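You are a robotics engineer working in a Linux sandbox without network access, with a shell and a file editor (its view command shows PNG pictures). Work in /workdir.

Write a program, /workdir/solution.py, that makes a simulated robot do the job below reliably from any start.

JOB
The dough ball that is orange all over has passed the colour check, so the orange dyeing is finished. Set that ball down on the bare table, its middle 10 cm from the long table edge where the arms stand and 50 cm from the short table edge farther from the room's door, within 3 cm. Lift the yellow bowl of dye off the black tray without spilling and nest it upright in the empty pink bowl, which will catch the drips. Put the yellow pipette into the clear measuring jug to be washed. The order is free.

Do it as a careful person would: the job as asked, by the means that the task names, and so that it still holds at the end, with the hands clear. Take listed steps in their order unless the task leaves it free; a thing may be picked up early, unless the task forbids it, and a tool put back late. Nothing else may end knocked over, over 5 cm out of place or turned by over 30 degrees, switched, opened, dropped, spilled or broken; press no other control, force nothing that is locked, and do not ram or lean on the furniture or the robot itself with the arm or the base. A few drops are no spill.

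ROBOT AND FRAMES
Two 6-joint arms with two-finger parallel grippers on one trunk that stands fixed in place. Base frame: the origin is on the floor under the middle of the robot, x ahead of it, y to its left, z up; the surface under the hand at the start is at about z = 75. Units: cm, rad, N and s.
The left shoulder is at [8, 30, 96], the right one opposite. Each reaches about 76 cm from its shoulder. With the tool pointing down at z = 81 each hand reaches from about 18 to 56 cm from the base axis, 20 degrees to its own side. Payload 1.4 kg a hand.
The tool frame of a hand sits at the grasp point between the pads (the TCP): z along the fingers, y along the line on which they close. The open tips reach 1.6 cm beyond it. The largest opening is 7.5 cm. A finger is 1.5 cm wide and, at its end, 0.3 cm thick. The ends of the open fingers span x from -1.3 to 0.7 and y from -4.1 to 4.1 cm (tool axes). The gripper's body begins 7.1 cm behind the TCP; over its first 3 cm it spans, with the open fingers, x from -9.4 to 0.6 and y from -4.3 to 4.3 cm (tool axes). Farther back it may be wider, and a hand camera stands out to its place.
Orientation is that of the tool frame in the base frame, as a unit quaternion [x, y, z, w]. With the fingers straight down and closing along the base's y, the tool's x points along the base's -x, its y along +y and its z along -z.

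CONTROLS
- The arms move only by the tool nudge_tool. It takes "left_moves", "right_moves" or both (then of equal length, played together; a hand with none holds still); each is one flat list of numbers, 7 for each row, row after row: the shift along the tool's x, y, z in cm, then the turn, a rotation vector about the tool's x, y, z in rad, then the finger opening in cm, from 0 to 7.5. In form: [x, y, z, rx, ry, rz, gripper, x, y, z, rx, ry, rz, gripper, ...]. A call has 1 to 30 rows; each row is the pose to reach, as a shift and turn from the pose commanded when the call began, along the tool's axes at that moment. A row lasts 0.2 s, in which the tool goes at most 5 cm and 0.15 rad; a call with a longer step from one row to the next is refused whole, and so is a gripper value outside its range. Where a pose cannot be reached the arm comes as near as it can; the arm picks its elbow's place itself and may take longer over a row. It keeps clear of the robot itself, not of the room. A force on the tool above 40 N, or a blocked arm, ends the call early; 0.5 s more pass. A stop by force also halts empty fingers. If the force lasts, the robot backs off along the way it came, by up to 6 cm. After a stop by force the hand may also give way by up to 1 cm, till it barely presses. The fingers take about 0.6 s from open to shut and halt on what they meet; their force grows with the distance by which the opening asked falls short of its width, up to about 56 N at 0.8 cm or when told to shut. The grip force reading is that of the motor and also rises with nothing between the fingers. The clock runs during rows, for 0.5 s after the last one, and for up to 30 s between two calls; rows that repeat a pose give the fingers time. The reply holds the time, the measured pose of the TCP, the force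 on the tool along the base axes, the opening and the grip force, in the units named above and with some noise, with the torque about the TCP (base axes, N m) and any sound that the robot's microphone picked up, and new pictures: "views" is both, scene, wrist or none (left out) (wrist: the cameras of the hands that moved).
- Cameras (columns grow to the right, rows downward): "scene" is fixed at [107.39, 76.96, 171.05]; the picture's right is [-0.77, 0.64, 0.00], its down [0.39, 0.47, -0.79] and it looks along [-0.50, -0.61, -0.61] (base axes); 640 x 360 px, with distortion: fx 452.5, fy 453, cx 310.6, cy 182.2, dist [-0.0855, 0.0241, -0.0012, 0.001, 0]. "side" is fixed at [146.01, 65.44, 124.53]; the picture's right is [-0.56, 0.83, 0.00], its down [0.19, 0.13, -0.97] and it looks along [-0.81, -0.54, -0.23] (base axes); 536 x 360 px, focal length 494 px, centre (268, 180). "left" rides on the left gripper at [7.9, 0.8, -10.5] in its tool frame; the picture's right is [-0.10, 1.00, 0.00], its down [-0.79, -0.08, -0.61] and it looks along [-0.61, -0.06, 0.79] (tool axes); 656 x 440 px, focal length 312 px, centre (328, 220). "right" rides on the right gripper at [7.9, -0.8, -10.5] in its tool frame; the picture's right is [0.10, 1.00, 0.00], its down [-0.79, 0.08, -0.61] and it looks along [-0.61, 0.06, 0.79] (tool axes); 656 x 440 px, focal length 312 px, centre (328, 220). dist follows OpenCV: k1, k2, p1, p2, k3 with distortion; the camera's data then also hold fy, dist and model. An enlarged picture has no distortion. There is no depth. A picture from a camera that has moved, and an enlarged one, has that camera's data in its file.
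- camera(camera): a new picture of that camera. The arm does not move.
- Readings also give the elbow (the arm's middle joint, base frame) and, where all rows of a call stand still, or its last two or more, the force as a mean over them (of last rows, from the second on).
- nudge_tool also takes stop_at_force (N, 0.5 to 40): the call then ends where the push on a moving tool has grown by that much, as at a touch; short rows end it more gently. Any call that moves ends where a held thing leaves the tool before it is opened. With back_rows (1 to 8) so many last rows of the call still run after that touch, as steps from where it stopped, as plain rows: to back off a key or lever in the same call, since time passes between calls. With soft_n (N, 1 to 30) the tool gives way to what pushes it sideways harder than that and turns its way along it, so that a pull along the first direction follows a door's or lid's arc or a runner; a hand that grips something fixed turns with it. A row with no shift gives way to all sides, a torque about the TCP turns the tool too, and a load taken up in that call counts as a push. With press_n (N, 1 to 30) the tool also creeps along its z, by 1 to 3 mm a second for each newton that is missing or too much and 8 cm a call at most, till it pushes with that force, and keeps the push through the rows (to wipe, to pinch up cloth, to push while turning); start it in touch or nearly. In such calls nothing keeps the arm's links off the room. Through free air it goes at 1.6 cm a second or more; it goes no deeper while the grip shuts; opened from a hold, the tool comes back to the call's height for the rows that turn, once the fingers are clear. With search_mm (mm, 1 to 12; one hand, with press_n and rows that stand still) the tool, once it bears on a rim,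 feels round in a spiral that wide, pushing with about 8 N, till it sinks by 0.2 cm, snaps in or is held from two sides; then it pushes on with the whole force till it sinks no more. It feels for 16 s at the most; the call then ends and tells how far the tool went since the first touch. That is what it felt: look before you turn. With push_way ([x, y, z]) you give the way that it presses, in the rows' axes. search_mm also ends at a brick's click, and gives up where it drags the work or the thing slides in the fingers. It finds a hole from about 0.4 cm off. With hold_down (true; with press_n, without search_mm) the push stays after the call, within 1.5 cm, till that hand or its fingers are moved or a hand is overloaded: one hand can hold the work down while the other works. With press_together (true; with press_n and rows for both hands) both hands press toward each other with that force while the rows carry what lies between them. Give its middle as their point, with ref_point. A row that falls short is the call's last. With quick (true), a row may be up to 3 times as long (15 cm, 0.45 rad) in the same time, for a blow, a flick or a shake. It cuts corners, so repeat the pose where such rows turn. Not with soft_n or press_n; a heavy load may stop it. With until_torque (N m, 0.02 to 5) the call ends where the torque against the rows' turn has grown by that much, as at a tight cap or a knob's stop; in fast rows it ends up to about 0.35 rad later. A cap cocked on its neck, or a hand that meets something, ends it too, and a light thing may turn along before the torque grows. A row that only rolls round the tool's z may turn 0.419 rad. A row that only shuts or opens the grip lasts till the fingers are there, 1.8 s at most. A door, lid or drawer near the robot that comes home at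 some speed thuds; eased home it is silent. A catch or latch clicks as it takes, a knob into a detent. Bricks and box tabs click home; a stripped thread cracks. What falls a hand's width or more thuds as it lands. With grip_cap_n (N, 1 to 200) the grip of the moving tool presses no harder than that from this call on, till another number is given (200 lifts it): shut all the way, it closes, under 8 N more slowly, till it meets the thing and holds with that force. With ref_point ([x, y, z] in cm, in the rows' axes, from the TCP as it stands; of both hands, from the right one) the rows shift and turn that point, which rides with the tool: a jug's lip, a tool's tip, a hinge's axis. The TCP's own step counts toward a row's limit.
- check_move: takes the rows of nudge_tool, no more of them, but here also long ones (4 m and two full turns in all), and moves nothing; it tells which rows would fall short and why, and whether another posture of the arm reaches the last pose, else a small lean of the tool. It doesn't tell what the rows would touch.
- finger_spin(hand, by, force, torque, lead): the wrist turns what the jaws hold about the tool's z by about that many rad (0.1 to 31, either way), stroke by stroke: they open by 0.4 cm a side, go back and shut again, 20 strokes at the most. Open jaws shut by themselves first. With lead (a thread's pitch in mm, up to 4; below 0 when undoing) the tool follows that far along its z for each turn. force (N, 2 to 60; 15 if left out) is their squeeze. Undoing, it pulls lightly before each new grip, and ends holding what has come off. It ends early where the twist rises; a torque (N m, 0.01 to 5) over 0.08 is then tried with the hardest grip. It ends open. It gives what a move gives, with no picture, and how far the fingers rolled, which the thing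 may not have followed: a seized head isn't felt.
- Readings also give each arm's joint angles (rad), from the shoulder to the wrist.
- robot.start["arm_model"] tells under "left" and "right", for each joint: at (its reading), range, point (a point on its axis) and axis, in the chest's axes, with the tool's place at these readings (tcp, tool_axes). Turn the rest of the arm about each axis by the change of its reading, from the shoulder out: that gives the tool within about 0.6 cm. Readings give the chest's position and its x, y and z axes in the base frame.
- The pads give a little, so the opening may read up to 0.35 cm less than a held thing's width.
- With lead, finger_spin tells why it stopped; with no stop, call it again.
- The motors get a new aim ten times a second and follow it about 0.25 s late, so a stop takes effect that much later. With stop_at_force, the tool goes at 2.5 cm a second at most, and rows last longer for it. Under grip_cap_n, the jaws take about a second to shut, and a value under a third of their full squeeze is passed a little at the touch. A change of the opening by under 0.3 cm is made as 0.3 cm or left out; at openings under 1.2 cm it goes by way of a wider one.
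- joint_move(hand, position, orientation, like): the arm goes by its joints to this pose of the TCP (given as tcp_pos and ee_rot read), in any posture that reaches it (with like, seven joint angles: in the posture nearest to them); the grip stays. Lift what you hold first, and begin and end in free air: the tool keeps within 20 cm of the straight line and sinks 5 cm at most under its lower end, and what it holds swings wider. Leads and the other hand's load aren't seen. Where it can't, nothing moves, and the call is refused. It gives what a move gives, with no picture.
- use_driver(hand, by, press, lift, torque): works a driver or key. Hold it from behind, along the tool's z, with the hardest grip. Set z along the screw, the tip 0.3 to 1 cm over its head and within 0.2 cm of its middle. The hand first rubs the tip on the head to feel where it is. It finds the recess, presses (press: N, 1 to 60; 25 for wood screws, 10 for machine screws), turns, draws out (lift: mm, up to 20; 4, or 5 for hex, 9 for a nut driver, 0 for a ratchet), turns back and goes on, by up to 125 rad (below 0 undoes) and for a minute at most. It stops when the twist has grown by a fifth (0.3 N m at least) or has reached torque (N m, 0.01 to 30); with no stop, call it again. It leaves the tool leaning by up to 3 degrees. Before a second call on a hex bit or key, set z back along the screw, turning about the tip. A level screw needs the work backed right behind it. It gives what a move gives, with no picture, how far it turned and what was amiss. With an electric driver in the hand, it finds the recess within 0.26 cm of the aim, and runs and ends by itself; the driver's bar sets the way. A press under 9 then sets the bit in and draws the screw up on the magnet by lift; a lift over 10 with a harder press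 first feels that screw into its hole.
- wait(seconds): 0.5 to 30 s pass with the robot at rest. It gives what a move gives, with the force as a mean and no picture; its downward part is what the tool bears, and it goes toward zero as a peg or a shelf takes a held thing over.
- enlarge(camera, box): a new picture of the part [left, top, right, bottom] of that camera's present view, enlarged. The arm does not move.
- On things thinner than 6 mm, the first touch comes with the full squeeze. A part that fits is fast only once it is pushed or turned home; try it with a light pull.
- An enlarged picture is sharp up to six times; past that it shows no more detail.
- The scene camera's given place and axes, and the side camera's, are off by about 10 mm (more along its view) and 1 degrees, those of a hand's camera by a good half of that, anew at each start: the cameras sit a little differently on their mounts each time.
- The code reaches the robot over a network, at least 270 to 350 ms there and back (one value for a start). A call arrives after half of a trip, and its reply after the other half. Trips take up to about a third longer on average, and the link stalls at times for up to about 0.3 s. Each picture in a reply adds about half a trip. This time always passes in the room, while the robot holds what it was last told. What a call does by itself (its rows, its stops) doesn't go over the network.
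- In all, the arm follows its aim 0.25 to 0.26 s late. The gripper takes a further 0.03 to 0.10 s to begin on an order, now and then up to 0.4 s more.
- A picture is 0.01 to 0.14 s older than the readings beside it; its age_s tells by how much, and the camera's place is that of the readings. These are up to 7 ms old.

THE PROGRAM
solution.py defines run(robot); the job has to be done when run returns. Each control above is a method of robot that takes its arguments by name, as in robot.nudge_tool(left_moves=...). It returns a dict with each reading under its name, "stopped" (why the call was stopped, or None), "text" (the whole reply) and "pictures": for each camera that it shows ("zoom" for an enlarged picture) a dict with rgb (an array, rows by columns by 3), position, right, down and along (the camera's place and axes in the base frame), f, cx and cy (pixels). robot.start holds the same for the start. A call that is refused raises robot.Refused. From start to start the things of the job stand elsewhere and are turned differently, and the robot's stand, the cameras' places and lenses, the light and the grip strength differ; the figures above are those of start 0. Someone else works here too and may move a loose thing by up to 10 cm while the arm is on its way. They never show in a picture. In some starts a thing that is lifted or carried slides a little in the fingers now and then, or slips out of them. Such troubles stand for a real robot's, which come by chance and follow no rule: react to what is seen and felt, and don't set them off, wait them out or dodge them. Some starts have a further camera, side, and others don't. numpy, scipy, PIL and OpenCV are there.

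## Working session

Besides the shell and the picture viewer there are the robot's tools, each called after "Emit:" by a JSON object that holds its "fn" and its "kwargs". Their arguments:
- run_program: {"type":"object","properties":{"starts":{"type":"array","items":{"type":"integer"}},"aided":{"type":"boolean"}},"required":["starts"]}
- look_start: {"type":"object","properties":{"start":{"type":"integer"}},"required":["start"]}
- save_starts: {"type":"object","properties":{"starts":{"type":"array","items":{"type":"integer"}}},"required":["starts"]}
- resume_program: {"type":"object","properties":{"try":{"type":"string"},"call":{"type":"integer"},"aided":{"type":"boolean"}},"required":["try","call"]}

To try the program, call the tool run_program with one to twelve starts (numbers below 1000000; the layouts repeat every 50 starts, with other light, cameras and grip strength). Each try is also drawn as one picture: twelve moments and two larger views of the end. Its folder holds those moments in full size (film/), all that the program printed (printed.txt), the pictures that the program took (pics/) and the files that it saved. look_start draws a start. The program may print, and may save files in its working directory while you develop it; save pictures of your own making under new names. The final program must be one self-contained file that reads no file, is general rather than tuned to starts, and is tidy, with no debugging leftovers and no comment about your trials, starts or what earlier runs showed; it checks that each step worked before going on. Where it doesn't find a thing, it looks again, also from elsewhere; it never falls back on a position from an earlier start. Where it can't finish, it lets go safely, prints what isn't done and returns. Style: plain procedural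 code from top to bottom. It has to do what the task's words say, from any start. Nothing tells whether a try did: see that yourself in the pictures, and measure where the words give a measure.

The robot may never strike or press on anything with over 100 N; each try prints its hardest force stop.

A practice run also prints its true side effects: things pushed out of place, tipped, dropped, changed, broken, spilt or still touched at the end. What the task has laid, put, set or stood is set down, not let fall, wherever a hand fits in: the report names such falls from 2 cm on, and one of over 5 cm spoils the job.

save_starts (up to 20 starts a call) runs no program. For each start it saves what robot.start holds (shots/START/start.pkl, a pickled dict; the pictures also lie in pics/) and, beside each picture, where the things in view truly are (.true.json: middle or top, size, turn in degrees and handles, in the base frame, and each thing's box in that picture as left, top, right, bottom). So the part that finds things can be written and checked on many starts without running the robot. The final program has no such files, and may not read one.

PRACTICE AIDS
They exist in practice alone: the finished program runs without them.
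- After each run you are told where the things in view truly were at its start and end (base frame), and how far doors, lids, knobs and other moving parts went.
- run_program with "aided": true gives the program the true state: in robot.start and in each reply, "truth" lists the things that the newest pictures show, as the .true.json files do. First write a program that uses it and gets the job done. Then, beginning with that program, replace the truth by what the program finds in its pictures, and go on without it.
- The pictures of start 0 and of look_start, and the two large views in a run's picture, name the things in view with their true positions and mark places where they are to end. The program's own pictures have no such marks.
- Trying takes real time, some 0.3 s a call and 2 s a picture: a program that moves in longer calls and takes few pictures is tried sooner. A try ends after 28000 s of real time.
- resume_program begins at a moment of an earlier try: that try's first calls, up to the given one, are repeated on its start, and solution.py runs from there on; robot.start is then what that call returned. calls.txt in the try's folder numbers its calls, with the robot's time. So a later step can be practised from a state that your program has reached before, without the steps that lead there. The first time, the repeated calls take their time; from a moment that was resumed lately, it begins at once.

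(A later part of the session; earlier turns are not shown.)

```bash
cd /workdir && wc -l src/* && cat src/00_head.py src/10_kin.py src/20_move.py
```

```text
   97 src/00_head.py
  111 src/10_kin.py
  180 src/20_move.py
   39 src/30_truth.py
  223 src/30a.py
  245 src/30b.py
  214 src/40_plan.py
  103 src/45_look.py
  364 src/50_job.py
   91 src/90_dev.py
 1667 total
"""Tidy up after the orange dyeing.

The pipette goes into the measuring jug, the all-orange ball onto its place on the
bare table, and the yellow bowl of dye into the pink bowl.

Both hand cameras first survey the table and are calibrated on it. Each step then looks
for its thing, plans a grasp that keeps clear of everything seen, looks again on the
way down, and is repeated until a last look shows that it is done. Where one arm cannot
reach both a thing and its place, it lays the thing down within reach of the other.

Lengths are in cm and angles in degrees. A pose is a pair: the TCP and the tool's axes.
"""
import re
from types import SimpleNamespace

import cv2
import numpy as np
from scipy.optimize import least_squares
from scipy.spatial import cKDTree
from scipy.spatial.distance import cdist
from scipy.spatial.transform import Rotation

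UP = np.array([0.0, 0.0, 1.0])
FLAT = np.array([1.0, 1.0, 0.0])
TABLE_Z = 75.0

FROM_LONG_EDGE, FROM_SHORT_EDGE = 10.0, 50.0

BALL_RADIUS = 2.55
BOWL_RIM, PINK_RIM, BOWL_HEIGHT, BOWL_SLOPE = 5.88, 5.73, 5.5, 15.3
BOWL_PROFILE = [(0.0, 0.52), (0.3, 0.665), (0.9, 0.786), (2.05, 0.839), (3.2, 0.893), (4.35, 0.946), (5.5, 1.0)]
NESTED_RISE = 1.55
JUG_FOOT, JUG_RIM, JUG_HEIGHT = 5.0, 6.0, 14.5
PIPETTE_LENGTH = 14.8
TRAY_HEIGHT, TRAY_BORDER = 4.2, 4.0
RESTING_HEIGHT = {"yellow": 0.2, "pink": 0.0, "ball": 2.55, "pipette": 0.5, "jug": 0.0}


# ---------------------------------------------------------------- geometry

def unit(v):
    return v / np.linalg.norm(v, axis=-1, keepdims=True)


def dot(a, b):
    return np.sum(a * b, axis=-1)


def apart(a, b):
    """The horizontal distance between points."""
    return np.linalg.norm((a - b) * FLAT, axis=-1)


def at_height(point, height):
    """The point moved to this height above the table."""
    return point * FLAT + np.multiply.outer(TABLE_Z + height, UP)


def level(angle):
    """The horizontal unit vector at this bearing."""
    a = np.radians(angle)
    return np.stack([np.cos(a), np.sin(a), np.zeros_like(a)], axis=-1)


def bearing(v):
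    return np.degrees(np.arctan2(v[..., 1], v[..., 0]))


def wrapped(angle):
    return (angle + 180.0) % 360.0 - 180.0


def turn(axis, angle):
    """Rotation matrices about one axis by these angles."""
    angle = np.radians(np.asarray(angle, float))
    vectors = angle.reshape(-1, 1) * np.asarray(axis, float)
    return Rotation.from_rotvec(vectors).as_matrix().reshape(angle.shape + (3, 3))


def righting(up):
    """The rotation that stands a slightly tilted direction upright."""
    return Rotation.from_rotvec(np.cross(up, UP)).as_matrix()


def tool_frame(heading, tilt, roll=0.0):
    """Fingers down, tilted toward the heading, and rolled about themselves."""
    return turn(UP, heading) @ turn([0, -1, 0], tilt) @ np.diag([-1.0, 1.0, -1.0]) @ turn(UP, roll)


def angle_between(frame_a, frame_b):
    return np.degrees(Rotation.from_matrix(frame_a.T @ frame_b).magnitude())


def combinations(*choices):
    return [grid.ravel().astype(float) for grid in np.meshgrid(*choices, indexing="ij")]


# ---------------------------------------------------------------- the arms

SIDE = {"left": 1.0, "right": -1.0}
UPPER_ARM, FOREARM, WRIST_LINK = 26.4, 25.22, 7.38
HAND_LENGTH, HAND_OFFSET = 16.66, 4.33
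SHOULDER_AHEAD, SHOULDER_Z = 2.0, 96.0
SHORTEST_STRETCH, LONGEST_STRETCH = 17.0, 51.2
FINGER_POINTS = 48


def arm_base(hand):
    return np.array([6.0, 30.0 * SIDE[hand], 0.0])


def heading_to(hand, point):
    return bearing(point - arm_base(hand))


def joints_of(hand, tcp, frame):
    """The six joint angles for these tool poses, and how far the arm has to stretch."""
    fingers = frame[..., 2]
    wrist = tcp - HAND_LENGTH * fingers - HAND_OFFSET * frame[..., 0] - arm_base(hand)
    swing = np.arctan2(wrist[..., 1], wrist[..., 0])
    ahead, aside = level(np.degrees(swing)), level(np.degrees(swing) + 90)
    link = np.arctan2(dot(fingers, ahead), -fingers[..., 2])
    out = dot(wrist, ahead) - SHOULDER_AHEAD - WRIST_LINK * np.sin(link)
    high = wrist[..., 2] - SHOULDER_Z + WRIST_LINK * np.cos(link)
    stretch, rise = np.hypot(out, high), np.arctan2(high, out)
    s = np.clip(stretch, 5.0, UPPER_ARM + FOREARM - 0.01)
    upper = rise + np.arccos((s * s + UPPER_ARM ** 2 - FOREARM ** 2) / (2 * s * UPPER_ARM))
    fore = rise - np.arccos((s * s + FOREARM ** 2 - UPPER_ARM ** 2) / (2 * s * FOREARM))
    back = -np.cos(link)[..., None] * ahead - np.sin(link)[..., None] * UP
    yaw = np.arcsin(np.clip(dot(fingers, aside), -1, 1))
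    roll = np.arctan2(dot(np.cross(back, frame[..., 0]), fingers), dot(back, frame[..., 0]))
    return np.degrees(np.stack([swing, upper, fore - upper, link - fore, yaw, roll], axis=-1)), stretch


def pose_of(hand, joints):
    """The tool pose at these joint angles."""
    upper, fore, link = np.radians(np.cumsum(joints[1:4]))
    frame = tool_frame(joints[0], np.degrees(link)) @ turn([-1, 0, 0], joints[4]) @ turn(UP, joints[5])
    out = SHOULDER_AHEAD + UPPER_ARM * np.cos(upper) + FOREARM * np.cos(fore) + WRIST_LINK * np.sin(link)
    high = SHOULDER_Z + UPPER_ARM * np.sin(upper) + FOREARM * np.sin(fore) - WRIST_LINK * np.cos(link)
    wrist = arm_base(hand) + out * level(joints[0]) + high * UP
    return wrist + HAND_LENGTH * frame[:, 2] + HAND_OFFSET * frame[:, 0], frame


def reach_margin(arm, tcp, frame):
    """How far these poses are from the arm's limits, in about cm; below zero is out of reach."""
    joints, stretch = joints_of(arm.hand, tcp - arm.shift, frame)
    swing, _, _, pitch, yaw, roll = np.moveaxis(joints - arm.error, -1, 0)
    angles = np.min([75 - abs(swing), 86 - abs(pitch - 76), 80 - abs(yaw), 116 - abs(roll)], axis=0)
    return np.min([LONGEST_STRETCH - stretch, stretch - SHORTEST_STRETCH, angles / 3], axis=0)


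def hand_outline(hand, opening):
    """Points on the fingers, then on the gripper's body and the camera, in tool axes."""
    points = []
    for z, thick, back in [(1.6, 0.3, -1.0), (0.6, 0.4, -1.3), (-0.4, 0.55, -1.6), (-1.4, 0.8, -2.1),
                           (-2.4, 1.15, -2.7), (-3.4, 1.5, -3.5), (-4.4, 1.85, -4.6), (-5.4, 2.15, -6.2)]:
        for side in (-1, 1):
            points += [(0.7, side * opening / 2, z), (0.7, side * (opening / 2 + thick), z),
                       (back, side * (opening / 2 + 0.6 * thick), z)]
    half = max(4.6, opening / 2 + 2.5)
    for z in np.linspace(-6.5, -10.0, 4):
        points += [(x, y, z) for x in np.linspace(-9.4, 0.6, 6) for y in (-half, half)]
        points += [(x, y, z) for x in (-9.4, 0.6) for y in np.linspace(-half, half, 7)[1:-1]]
    for z in (-13.0, -17.0):
        points += [(-HAND_OFFSET + 3.2 * np.cos(a), 3.2 * np.sin(a), z) for a in np.arange(6) * np.pi / 3]
    y = 0.9 * SIDE[hand]
    points += [(x, y, -11.7) for x in (1.0, 3.0, 5.0, 7.0)]
    points += [(9.1 + dx, y + dy, -12.1 + dz) for dy in (-1.2, 1.2)
               for dx, dz in [(1.7, 0.2), (-1.7, -0.2), (-0.2, 1.7), (0.2, -1.7)]]
    return np.array(points)


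def placed(points, tcp, frame):
    """Points given in tool axes, in the base frame for each of many poses."""
    return tcp[:, None] + np.einsum("nij,mj->nmi", frame, points)


def hand_points(hand, tcp, frame, opening):
    """The hand's outline and the wrist motor in the base frame, for many poses."""
    joints = joints_of(hand, tcp, frame)[0]
    wrist = tcp - HAND_LENGTH * frame[..., 2] - HAND_OFFSET * frame[..., 0]
    motor = np.array([(x, y, z) for x in (-6.5, -10.0) for y, z in [(0, 3.4), (2.9, 1.7), (-2.9, 1.7)]])
    return np.hstack([placed(hand_outline(hand, opening), tcp, frame),
                      placed(motor, wrist, tool_frame(joints[:, 0], joints[:, 1:4].sum(axis=1)))])


def gap_to(things, points):
    """The least distance from each set of points to the things, up to 4 cm."""
    return np.minimum(things.query(points, distance_upper_bound=4.0)[0].min(axis=-1), 4.0)


def room(arm, tcp, frame, opening, things):
    """The least distance from the hand to the things, and from all but its fingers to the table."""
    points = hand_points(arm.hand, tcp, frame, opening)
    return np.minimum(gap_to(things, points), points[:, FINGER_POINTS:, 2].min(axis=1) - TABLE_Z - 0.5)


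def ease_of(arm, poses, opening, things):
    """For many candidates, each a series of poses: the worst of reach margin and room."""
    ease = 1.5 * np.min([reach_margin(arm, tcp, frame) for tcp, frame in poses], axis=0)
    for tcp, frame in poses:
        alive = ease > 0
        if alive.any():
            ease[alive] = np.minimum(ease[alive], room(arm, tcp[alive], frame[alive], opening, things))
    return ease


# ---------------------------------------------------------------- moving

FRICTION = np.array([0.22, 0.72, 0.5, 0.43, 0.35, 0.32])
BACKLASH = np.array([0.15, 0.0, 0.0, 0.0, 0.0, 0.0])
LEAST_BEND, MOST_NUDGE = 9.0, 1.5
WIDE = 7.5


class Stopped(Exception):
    """A move has ended early: the hand met something, or lost what it held."""


def read_pose(reply, hand):
    return np.array(reply[hand + "_tcp_pos"]), Rotation.from_quat(reply[hand + "_ee_rot"]).as_matrix()


def new_arm(robot, hand):
    """An arm's state: its last reply and command, what it holds, its failed grasps and its calibration."""
    return SimpleNamespace(robot=robot, hand=hand, reply=robot.start, command=read_pose(robot.start, hand),
                           opening=WIDE, held=None, failed=[], sag=np.zeros(6), play=np.zeros(6), way=np.zeros(6),
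                           error=np.zeros(6), shift=np.zeros(3), mount=np.zeros(3), balance=np.ones(3))


def read_joints(arm):
    return joints_of(arm.hand, *read_pose(arm.reply, arm.hand))[0]


def true_pose(arm, joints):
    """Where the tool really is when the motors read these angles."""
    tcp, frame = pose_of(arm.hand, joints + arm.error)
    return tcp + arm.shift, frame


def tool_pose(arm):
    return true_pose(arm, read_joints(arm) + arm.play)


def finger_gap(arm):
    return arm.reply[arm.hand + "_finger_gap"]


def holds(arm):
    """Whether the fingers are still held apart by the thing that they have taken."""
    return finger_gap(arm) > 0.6 * arm.held.gap and "left the tool" not in (arm.reply["stopped"] or "")


def send(arm, commands, **options):
    """Play these commanded poses as rows."""
    for first in range(0, len(commands), 30):
        (origin, axes), before = arm.command, read_joints(arm)
        rows = [[*(axes.T @ (tcp - origin)), *Rotation.from_matrix(axes.T @ frame).as_rotvec(), arm.opening]
                for tcp, frame in commands[first:first + 30]]
        arm.reply = arm.robot.nudge_tool(**{arm.hand + "_moves": np.ravel(rows).tolist()}, **options)
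        arm.command = commands[first + len(rows) - 1]
        arm.play = np.clip(arm.play + before - read_joints(arm), -BACKLASH, BACKLASH)
        fell_short = any(float(cm) > 0.5 for cm in re.findall(r"short by ([\d.]+) cm", arm.reply["text"]))
        if arm.reply["stopped"] or fell_short:
            arm.command = read_pose(arm.reply, arm.hand)
            raise Stopped(arm.reply["stopped"] or "the pose is out of reach")
        if arm.held and not holds(arm):
            raise Stopped("the fingers are empty")


def set_fingers(arm, opening, rows=4, **options):
    arm.opening = opening
    send(arm, [arm.command] * rows, **options)


def relax(arm):
    """Stop pressing: command the pose that the tool has."""
    arm.sag, arm.way = np.zeros(6), np.zeros(6)
    send(arm, path(arm, arm.command, read_pose(arm.reply, arm.hand), 12.0))


def path(arm, start, end, speed):
    """Poses a row apart on a straight line that starts and ends softly, turning as the wrist can."""
    first, last = (joints_of(arm.hand, *pose)[0] for pose in (start, end))
    swept = abs(last[0] - first[0]) + abs(np.sum(last[1:4] - first[1:4])) + np.abs(last[4:] - first[4:]).sum()
    count = int(1.5 * max(np.linalg.norm(end[0] - start[0]) / (0.2 * speed), swept / min(6.0, 0.7 * speed))) + 2
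    time = np.arange(1, count + 1) / count
    return [(start[0] + s * (end[0] - start[0]), pose_of(arm.hand, first + s * (last - first))[1])
            for s in time * time * (3 - 2 * time)]


def motor_angles(arm, tcp, frame, sag):
    """The angles to ask of the motors for this pose, if the tool sags by this shift and turn."""
    frame = Rotation.from_rotvec(sag[3:]).as_matrix() @ frame
    angles = joints_of(arm.hand, tcp + sag[:3] - arm.shift, frame)[0] - arm.error
    return angles + max(angles[2] + LEAST_BEND, 0.0) * np.array([0.0, 0.5, -1.0, 0.5, 0.0, 0.0])


def follow(arm, poses, touching=False):
    """Go through these poses, leading each joint by what friction holds it back, and learn the sag."""
    at = motor_angles(arm, *tool_pose(arm), arm.sag)
    lead, commands = joints_of(arm.hand, *arm.command)[0] - at, []
    for pose in poses:
        goal = motor_angles(arm, *pose, arm.sag)
        moving = np.abs(goal - at) > 0.1
        arm.way = np.where(moving, np.sign(goal - at), arm.way)
        wanted = np.where(moving, arm.way * (FRICTION + BACKLASH), lead.clip(-MOST_NUDGE, MOST_NUDGE))
        at, lead = np.where(moving, goal, at), lead + (wanted - lead).clip(-MOST_NUDGE, MOST_NUDGE)
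        commands.append(pose_of(arm.hand, at + lead))
    send(arm, commands + commands[-1:] * 2)
    if not touching:
        tcp, frame = tool_pose(arm)
        short = np.concatenate([poses[-1][0] - tcp, Rotation.from_matrix(poses[-1][1] @ frame.T).as_rotvec()])
        most = np.repeat([2.0, 0.06], 3)
        arm.sag = np.clip(arm.sag + 0.6 * short, -most, most)


def within_reach(arm, tcp, frame):
    """The pose, drawn toward the arm's base as far as it takes to reach it."""
    nearer = tcp - np.arange(0, 30, 0.25)[:, None] * level(heading_to(arm.hand, tcp))
    return nearer[np.argmax(reach_margin(arm, nearer, frame[None].repeat(len(nearer), axis=0)) > 0)], frame


def move(arm, tcp, frame, speed=6.0, touching=False):
    follow(arm, path(arm, tool_pose(arm), within_reach(arm, tcp, frame), speed), touching)


def settle(arm, tcp, frame, speed=5.0):
    """Go straight to a pose, then nudge each joint by what it is still off."""
    if np.linalg.norm(tool_pose(arm)[0] - tcp) > 1.0:
        move(arm, tcp, frame, speed)
    for _ in range(3):
        at = tool_pose(arm)[0]
        if np.linalg.norm(at - tcp) < 0.3:
            break
        off = motor_angles(arm, tcp, frame, np.zeros(6)) - motor_angles(arm, *tool_pose(arm), np.zeros(6))
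        off = np.where(np.abs(off) > 0.1, off.clip(-MOST_NUDGE, MOST_NUDGE), 0.0)
        before, arm.way = arm.way, np.where(off, np.sign(off), arm.way)
        command = joints_of(arm.hand, *arm.command)[0] + off + 0.7 * (arm.way - before) * (FRICTION + BACKLASH)
        send(arm, path(arm, arm.command, pose_of(arm.hand, command), 3.0))
        if np.linalg.norm(at - tcp) > 1.2 and np.linalg.norm(tool_pose(arm)[0] - at) < 0.25:
            arm.failed.append((tcp, frame))
            raise Stopped("the hand is blocked")


def rise(arm, height, speed=6.0):
    tcp, frame = tool_pose(arm)
    move(arm, tcp + height * UP, frame, speed)


def clearance(arm, poses, things):
    """The room that the hand, and what it holds, has at each of these poses."""
    tcp, frame = (np.array(part) for part in zip(*poses))
    free = room(arm, tcp, frame, max(arm.opening, finger_gap(arm)), things)
    if arm.held:
        points = placed(arm.held.outline, tcp, frame)
        free = np.min([free, gap_to(things, points), points[..., 2].min(axis=1) - TABLE_Z], axis=0)
    return free


def travel(arm, tcp, frame, things, speed=14.0):
    """Go to a pose: straight if the way is clear, else over the lowest height that is."""
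    ends = [tool_pose(arm), within_reach(arm, tcp, frame)]
    tight = clearance(arm, ends, things)
    for z in np.arange(min(p[2] for p, _ in ends), TABLE_Z + 35, 1.0):
        stops = [within_reach(arm, p + max(z - p[2], 0) * UP, f) for p, f in ends]
        way = path(arm, *stops, 6.0)
        wanted = (tight + 0.3 * cdist([p for p, _ in way], [p for p, _ in ends])).min(axis=1).clip(max=2.0)
        if (clearance(arm, way, things) > wanted - 0.2).all():
            break
    stops = ends[:1] + [stop for stop, (p, _) in zip(stops, ends) if z > p[2] + 0.1] + ends[1:]
    follow(arm, [pose for a, b in zip(stops, stops[1:]) for pose in path(arm, a, b, speed)])


def lookout(hand, heading, distance, height, tilt):
    return arm_base(hand) + distance * level(heading) + (TABLE_Z + height) * UP, tool_frame(heading, tilt)


def resting_pose(arm):
    return lookout(arm.hand, 20 * SIDE[arm.hand], 26, 24, 10)


def park(arm, things):
    if np.linalg.norm(tool_pose(arm)[0] - resting_pose(arm)[0]) > 3:
        travel(arm, *resting_pose(arm), things)
```

```bash
cd /workdir && cat src/40_plan.py src/45_look.py
```

```text
# ---------------------------------------------------------------- planning

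LEAST_EASE, ENOUGH_EASE = 0.6, 2.0
HOVER, FAR_LOOK = 7.0, 9.0
NEAR_LOOK = {"ball": 4.2, "pipette": 4.2, "yellow": 5.6}
PIPETTE_OPENING, BOWL_OPENING = 3.0, 3.0
DEEP_PINCH, RIM_PINCH = 3.5, 1.0


def obstacles(w, *left_out):
    """All that stands on the table, but for the named things."""
    return cKDTree(np.vstack([w.clutter] + [outline_of(name, thing) for name, thing in w.things.items()
                                            if name not in left_out]))


def table_spots(w, step):
    """A grid over the part of the table that lies before the robot."""
    inward, along = combinations(np.arange(4.0, 24.0, step), np.arange(-36.0, 36.0, step))
    return w.table.corner + inward[:, None] * w.table.inward + (along - dot(w.table.corner, w.table.along))[:, None] * w.table.along


def options(**columns):
    return SimpleNamespace(**columns)


def ball_grasps(arm, middle):
    swerve, tilt = combinations(np.arange(-60, 61, 10), np.arange(10, 51, 5))
    frame = tool_frame(heading_to(arm.hand, middle) + swerve, tilt)
    return options(tcp=middle - frame @ [-0.3, 0.0, 0.3], frame=frame, opening=WIDE,
                   cost=0.012 * tilt + 0.003 * abs(swerve))


def bowl_grasps(arm, middle, depth, up=UP):
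    """Pinches of the near rim, this deep, the fingers along the wall and the middle of their pads square on it."""
    swerve, extra, lean, roll = combinations(np.arange(-90, 91, 15), [0, 4, 8, 12], np.arange(-40, 41, 10), [-90, 90])
    heading = heading_to(arm.hand, middle) + swerve
    frame = tool_frame(heading, BOWL_SLOPE + extra, roll) @ turn([0, 1, 0], lean)
    pads = BOWL_HEIGHT * UP - (BOWL_RIM - 0.2) * level(heading) + depth / 2 * tool_frame(heading, BOWL_SLOPE)[..., 2]
    tcp = pads - frame @ [-0.3, 0.0, 1.6 - depth / 2]
    return options(tcp=middle + tcp @ righting(up), frame=righting(up).T @ frame, opening=BOWL_OPENING,
                   cost=0.05 * extra + 0.012 * abs(lean) + 0.001 * abs(swerve))


def straightening_grasps(w, arm):
    """Pinches of the very rim of the bowl that leans in the pink one, and the same once it stands upright."""
    bowl = w.things["yellow"]
    return (bowl_grasps(arm, bowl.middle, RIM_PINCH, bowl.up),
            bowl_grasps(arm, at_height(w.things["pink"].middle, NESTED_RISE), RIM_PINCH))


def dipped(frame, angle):
    """The tool's axes, tipped so that the far side of the bowl in its pinch goes down by this angle."""
    return turn(unit(np.cross(UP, frame[2, 1] * frame[:, 1])), angle) @ frame


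def levelled(arm):
    """The tool's axes, nearest to its present ones, with which the held bowl is upright."""
    frame = tool_pose(arm)[1]
    return righting(frame @ arm.held.up) @ frame


def stem_poses(hand, point, heading, tilt, lean):
    """Fingertips on the table astride the stem, tilted along it toward the heading and leaning across it."""
    frame = turn(UP, heading) @ turn([1, 0, 0], lean) @ tool_frame(180, -tilt)
    tips = placed(hand_outline(hand, 0.8)[:6], np.zeros((len(frame), 3)), frame)
    return at_height(point - frame @ [-0.4, 0.0, 1.2], -tips[..., 2].min(axis=1)), frame


def carrying_grasps(arm, pipette):
    """Grasps of the pipette's stem near its balance point."""
    flip, tilt, lean = combinations([0, 180], np.arange(-50, 31, 5), [-10, -5, 0, 5, 10])
    tcp, frame = stem_poses(arm.hand, pipette.middle, pipette.heading + flip, tilt, lean)
    return options(tcp=tcp, frame=frame, opening=PIPETTE_OPENING, cost=(tilt / 45) ** 2 + 0.05 * abs(lean))


def hanging_grasps(arm, middle, heading, tilt, lean):
    """Grasps near the pipette's thin end, from which the bulb hangs down once the hand is tilted."""
    tcp, frame = stem_poses(arm.hand, middle - 3.6 * level(heading), heading, tilt, lean)
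    return options(tcp=tcp, frame=frame, opening=PIPETTE_OPENING, cost=0.04 * (35 - tilt) + 0.05 * abs(lean))


def way_back(frame):
    """The direction in which the hand comes to a thing and leaves it."""
    return unit(UP - frame[..., 2])


def grasp_ease(arm, grasps, things):
    """The ease of each grasp and of the ways to and from it; a grasp like a failed one counts less."""
    poses = [(grasps.tcp + way, grasps.frame) for way in (0.0, HOVER / 2 * UP, HOVER * UP, FAR_LOOK * way_back(grasps.frame))]
    ease = np.minimum(ease_of(arm, poses, grasps.opening, things), ENOUGH_EASE)
    for tcp, frame in arm.failed:
        ease -= 0.4 * ((apart(grasps.tcp, tcp) < 2.0) & (angle_between(frame, grasps.frame) < 12))
    return ease


def plan_transfer(w, arm, name, grasps, places, things):
    """The best pair of a grasp and a place for this arm, or None if no pair will do."""
    thing, spin = w.things[name], turn(UP, places.turn)
    take, plan = grasp_ease(arm, grasps, things), None
    for i in np.argsort(grasps.cost - take):
        if take[i] < LEAST_EASE or plan and take[i] - grasps.cost[i] - places.cost.min() < plan.score + 0.1:
            continue
        puts = options(tcp=places.middle + spin @ (grasps.tcp[i] - thing.middle), frame=spin @ grasps.frame[i],
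                       opening=grasps.opening)
        ease = np.minimum(grasp_ease(arm, puts, things), take[i])
        score = ease - grasps.cost[i] - places.cost
        j = np.argmax(np.where(ease < LEAST_EASE, -np.inf, score))
        if ease[j] >= LEAST_EASE and (plan is None or score[j] > plan.score):
            plan = SimpleNamespace(arm=arm, thing=thing, tcp=grasps.tcp[i], frame=grasps.frame[i], score=score[j],
                                   opening=grasps.opening, place=places.middle[j], turn=places.turn[j])
    return plan


def round_places(middles, cost=0.0):
    """Places for a round thing, which may be set down turned any way."""
    middles = np.atleast_2d(middles)
    index, angle = combinations(np.arange(len(middles)), np.arange(-90, 91, 15))
    index = index.astype(int)
    return options(middle=middles[index], turn=angle, cost=np.resize(cost, len(middles))[index] + 0.002 * abs(angle))


def plan_ball(w):
    """Straight to the ball's place if an arm reaches both with ease, else to a free spot nearer to that place."""
    ball, things = w.things["ball"], obstacles(w, "ball")
    goal = at_height(w.target, 0.93 * BALL_RADIUS)
    spots = at_height(table_spots(w, 3.0), 0.93 * BALL_RADIUS)
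    spots = spots[(gap_to(things, at_height(spots, 1.0)[:, None]) > 3.9) & (inside_edge(w, spots) > 6)]
    spots = spots[apart(spots, goal) < apart(ball.middle, goal) - 8]
    cost = np.maximum(0.04 * np.max([apart(spots, arm_base(hand)) for hand in SIDE], axis=0) - 1.0, 1.0)
    best = np.argsort(cost)[:12]
    places = round_places(np.vstack([goal, spots[best]]), np.append(0.0, cost[best]))
    return best_of(plan_transfer(w, arm, "ball", ball_grasps(arm, ball.middle), places, things) for arm in w.arms)


def plan_bowl(w):
    places = round_places(w.things["pink"].middle + NESTED_RISE * UP)
    things = obstacles(w, "yellow", "pink")
    return best_of(plan_transfer(w, arm, "yellow", bowl_grasps(arm, w.things["yellow"].middle, DEEP_PINCH), places, things)
                   for arm in w.arms)


def plan_straightening(w, arm):
    """Which of the straightening grasps suits this arm best, on the high side of the rim; or None."""
    leaning, upright = straightening_grasps(w, arm)
    ease = np.minimum(*(grasp_ease(arm, grasps, obstacles(w, "yellow", "pink")) for grasps in (leaning, upright)))
    drop = (leaning.tcp - upright.tcp)[:, 2]
    score = np.where(ease < LEAST_EASE, -np.inf, ease - leaning.cost + 3.0 * drop)
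    return SimpleNamespace(arm=arm, index=np.argmax(score), score=score.max()) if ease.max() >= LEAST_EASE else None


def plan_nesting(w, arm):
    """The turn of the hand, as near as may be to its present one, with which the held bowl goes into the pink one."""
    angle = np.arange(-120, 121, 5.0)
    frame = turn(UP, angle) @ levelled(arm)
    tcp = at_height(w.things["pink"].middle, NESTED_RISE) - frame @ arm.held.middle
    ease = grasp_ease(arm, options(tcp=tcp, frame=frame, opening=BOWL_OPENING), obstacles(w, "pink"))
    return frame[np.argmax(ease - 0.004 * abs(angle))] if ease.max() > 0.3 else None


def plan_insertion(w, arm, end, axis):
    """How to stand a held pipette in the jug, given its lower end and its axis in tool axes."""
    jug, things = w.things["jug"].middle, obstacles(w, "pipette")
    swerve, tilt, ahead, short = combinations(np.arange(-20, 21, 10), np.arange(25, 76, 5), np.arange(-4, 3.1), [0, 0.7, 1.4, 2.5])
    heading = heading_to(arm.hand, jug) + swerve
    frame = tool_frame(heading, tilt)
    low = at_height(jug + ahead[:, None] * level(heading), 0.6 + short)
    tcp = low - frame @ end
    ease = ease_of(arm, [(tcp, frame)], 2.4, things)
    wall = np.minimum(JUG_RIM - apart(low - PIPETTE_LENGTH * frame @ axis, jug), JUG_FOOT - abs(ahead)) - 0.6
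    ease = np.minimum(ease, wall)
    score = np.minimum(ease, 1.8) - 0.3 * short - 0.002 * abs(swerve) + 0.5 * (frame @ axis)[:, 2]
    for i in np.argsort(-score)[:60]:
        frames = tool_frame(heading[i], tilt[i] + np.arange(0, 46, 5))
        above = at_height(jug + min(ahead[i], 0) / 2 * level(heading[i]), JUG_HEIGHT + 2.5) - frames @ end
        for k in np.flatnonzero((reach_margin(arm, above, frames) > 0.5) & (ease[i] > LEAST_EASE)):
            way = [np.array(part) for part in zip(*path(arm, (above[k], frames[k]), (tcp[i], frame[i]), 12.0))]
            if room(arm, *way, 2.4, things).min() > ease[i] - 0.3 and reach_margin(arm, *way).min() > 0:
                return SimpleNamespace(above=(above[k], frames[k]), inside=(tcp[i], frame[i]), score=score[i])
    return None


def plan_washing(w, arm):
    """A grasp of the pipette with which this arm can stand it in the jug."""
    pipette = w.things["pipette"]
    tilt, lean = combinations([25, 30, 35], [-10, -5, 0, 5, 10])
    grasps = hanging_grasps(arm, pipette.middle, np.full(len(tilt), pipette.heading), tilt, lean)
    ease = grasp_ease(arm, grasps, obstacles(w, "pipette"))
    i = np.argmax(np.where(ease < 1.0, -np.inf, ease - grasps.cost))
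    axis = level(pipette.heading)
    end = (pipette.middle + PIPETTE_LENGTH / 2 * axis - grasps.tcp[i]) @ grasps.frame[i]
    if ease[i] < 1.0 or plan_insertion(w, arm, end, axis @ grasps.frame[i]) is None:
        return None
    return SimpleNamespace(arm=arm, thing=pipette, tcp=grasps.tcp[i], frame=grasps.frame[i],
                           opening=grasps.opening, end=end, axis=axis @ grasps.frame[i])


def plan_relaying(w, washer):
    """How to lay the pipette where the washing arm can take it the right way."""
    pipette, things = w.things["pipette"], obstacles(w, "pipette")
    spots = table_spots(w, 2.0)
    index, heading = combinations(np.arange(len(spots)), np.arange(0, 360, 10))
    middle = at_height(spots[index.astype(int)], pipette.middle[2] - TABLE_Z)
    body = middle[:, None] + np.linspace(-0.5, 0.5, 9)[:, None] * PIPETTE_LENGTH * level(heading)[:, None]
    free = np.minimum(gap_to(things, body) - 1.0, inside_edge(w, body).min(axis=1))
    middle, heading, free = middle[free > 1.2], heading[free > 1.2], free[free > 1.2]
    ease = grasp_ease(washer, hanging_grasps(washer, middle, heading, np.full(len(heading), 25.0), 0 * heading), things)
    cost = 0.02 * apart(middle, pipette.middle) - 0.5 * np.minimum(free, 3.0) - ease
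    good = [i for i in np.argsort(cost) if ease[i] > 1.5][:150]
    if not good:
        return None
    places = options(middle=middle[good], turn=wrapped(heading[good] - pipette.heading), cost=cost[good])
    return best_of(plan_transfer(w, arm, "pipette", carrying_grasps(arm, pipette), places, things) for arm in w.arms)


# ---------------------------------------------------------------- looking around

NAMES = ("jug", "yellow", "pink", "ball", "pipette")
VANTAGES = {"left": [(10, 27, 25, 8), (-30, 32, 27, 10), (-22, 44, 25, 15), (5, 42, 25, 15)],
            "right": [(0, 27, 27, 8), (35, 32, 27, 10), (25, 44, 25, 15), (-5, 42, 25, 15),
                      (-45, 42, 25, 15), (-35, 28, 25, 10)]}
NEAR, AFAR = 14.0, 34.0


def survey(w):
    """Look over the table with both hands, calibrate on it, and note all that is on it; tell whether its edges show."""
    views = []
    for arm in w.arms:
        rise(arm, 9.0, 10.0)
    for swerve in (0, -10):
        for arm in w.arms:
            for heading, *rest in VANTAGES[arm.hand]:
                move(arm, *lookout(arm.hand, heading + swerve, *rest), 14.0)
                views.append(look(arm))
            move(arm, *resting_pose(arm), 14.0)
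            own = [view for view in views if view.arm is arm]
            calibrate_mount(arm, own)
            calibrate_colours(arm, own)
        views = [developed(view) for view in views]
        for reach in (10.0, 1.5):
            calibrate_joints(w.arms, views, reach)
        w.table = find_table(views)
        for name in NAMES:
            thing = find_jug(views) if name == "jug" else best_of([find(w, view, name) for view in views])
            if thing:
                w.things[name] = thing
        if w.table and len(w.things) == len(NAMES):
            break
    if w.table:
        w.target = w.table.corner + FROM_LONG_EDGE * w.table.inward + FROM_SHORT_EDGE * w.table.along
        w.clutter = find_clutter(w, views)
    return w.table is not None


def see(w, arm, name, view=None):
    """Note where the named thing shows, and whatever else has been moved; tell whether that thing shows."""
    view = view or look(arm)
    for holder in w.arms:
        if holder.held:
            tcp, frame = tool_pose(holder)
            view.hidden |= grown(filled(view, project(view, tcp + holder.held.outline @ frame.T)), 8)
    shows = False
    for other in NAMES:
        thing = find(w, view, other) if other == name or other in w.things else None
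        if thing and (other == name or thing.score > 0.6 and 2.5 < apart(thing.middle, w.things[other].middle) < 13):
            w.things[other] = thing
            shows |= other == name
    return shows


def by_nearness(w, point):
    return sorted(w.arms, key=lambda arm: apart(point, arm_base(arm.hand)))


def other_arm(w, arm):
    return next(other for other in w.arms if other is not arm)


def make_way(w, arm):
    """Get the other arm out of this one's way."""
    park(other_arm(w, arm), obstacles(w))


def face(w, arm, point, standoff):
    """Bring a hand's camera to bear on a point, the hand about this far short of it."""
    distance = apart(point, arm_base(arm.hand))
    out = np.clip(distance - standoff, 24.0, 48.0)
    extra = np.clip(distance - out - NEAR, 0.0, 25.0)
    pose = lookout(arm.hand, heading_to(arm.hand, point), out, 21 + 0.25 * extra, 12 + 0.6 * extra)
    if not arm.held:
        arm.opening = WIDE
    travel(arm, *pose, obstacles(w), 10.0 if arm.held else 14.0)


def watch(w, busy, name):
    """Look at a thing with the arm that is not busy with it, from a safe distance."""
    arm = other_arm(w, busy)
    face(w, arm, w.things[name].middle, AFAR)
    return see(w, arm, name)


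def look_for(w, name):
    """Look for a thing where it last was, with either hand, and then all over the table."""
    for arm in by_nearness(w, w.things[name].middle) if name in w.things else []:
        make_way(w, arm)
        face(w, arm, w.things[name].middle, NEAR)
        if see(w, arm, name):
            return True
    for arm in w.arms:
        make_way(w, arm)
        arm.opening = WIDE
        for vantage in VANTAGES[arm.hand]:
            travel(arm, *lookout(arm.hand, *vantage), obstacles(w))
            if see(w, arm, name):
                return True
    return False
```

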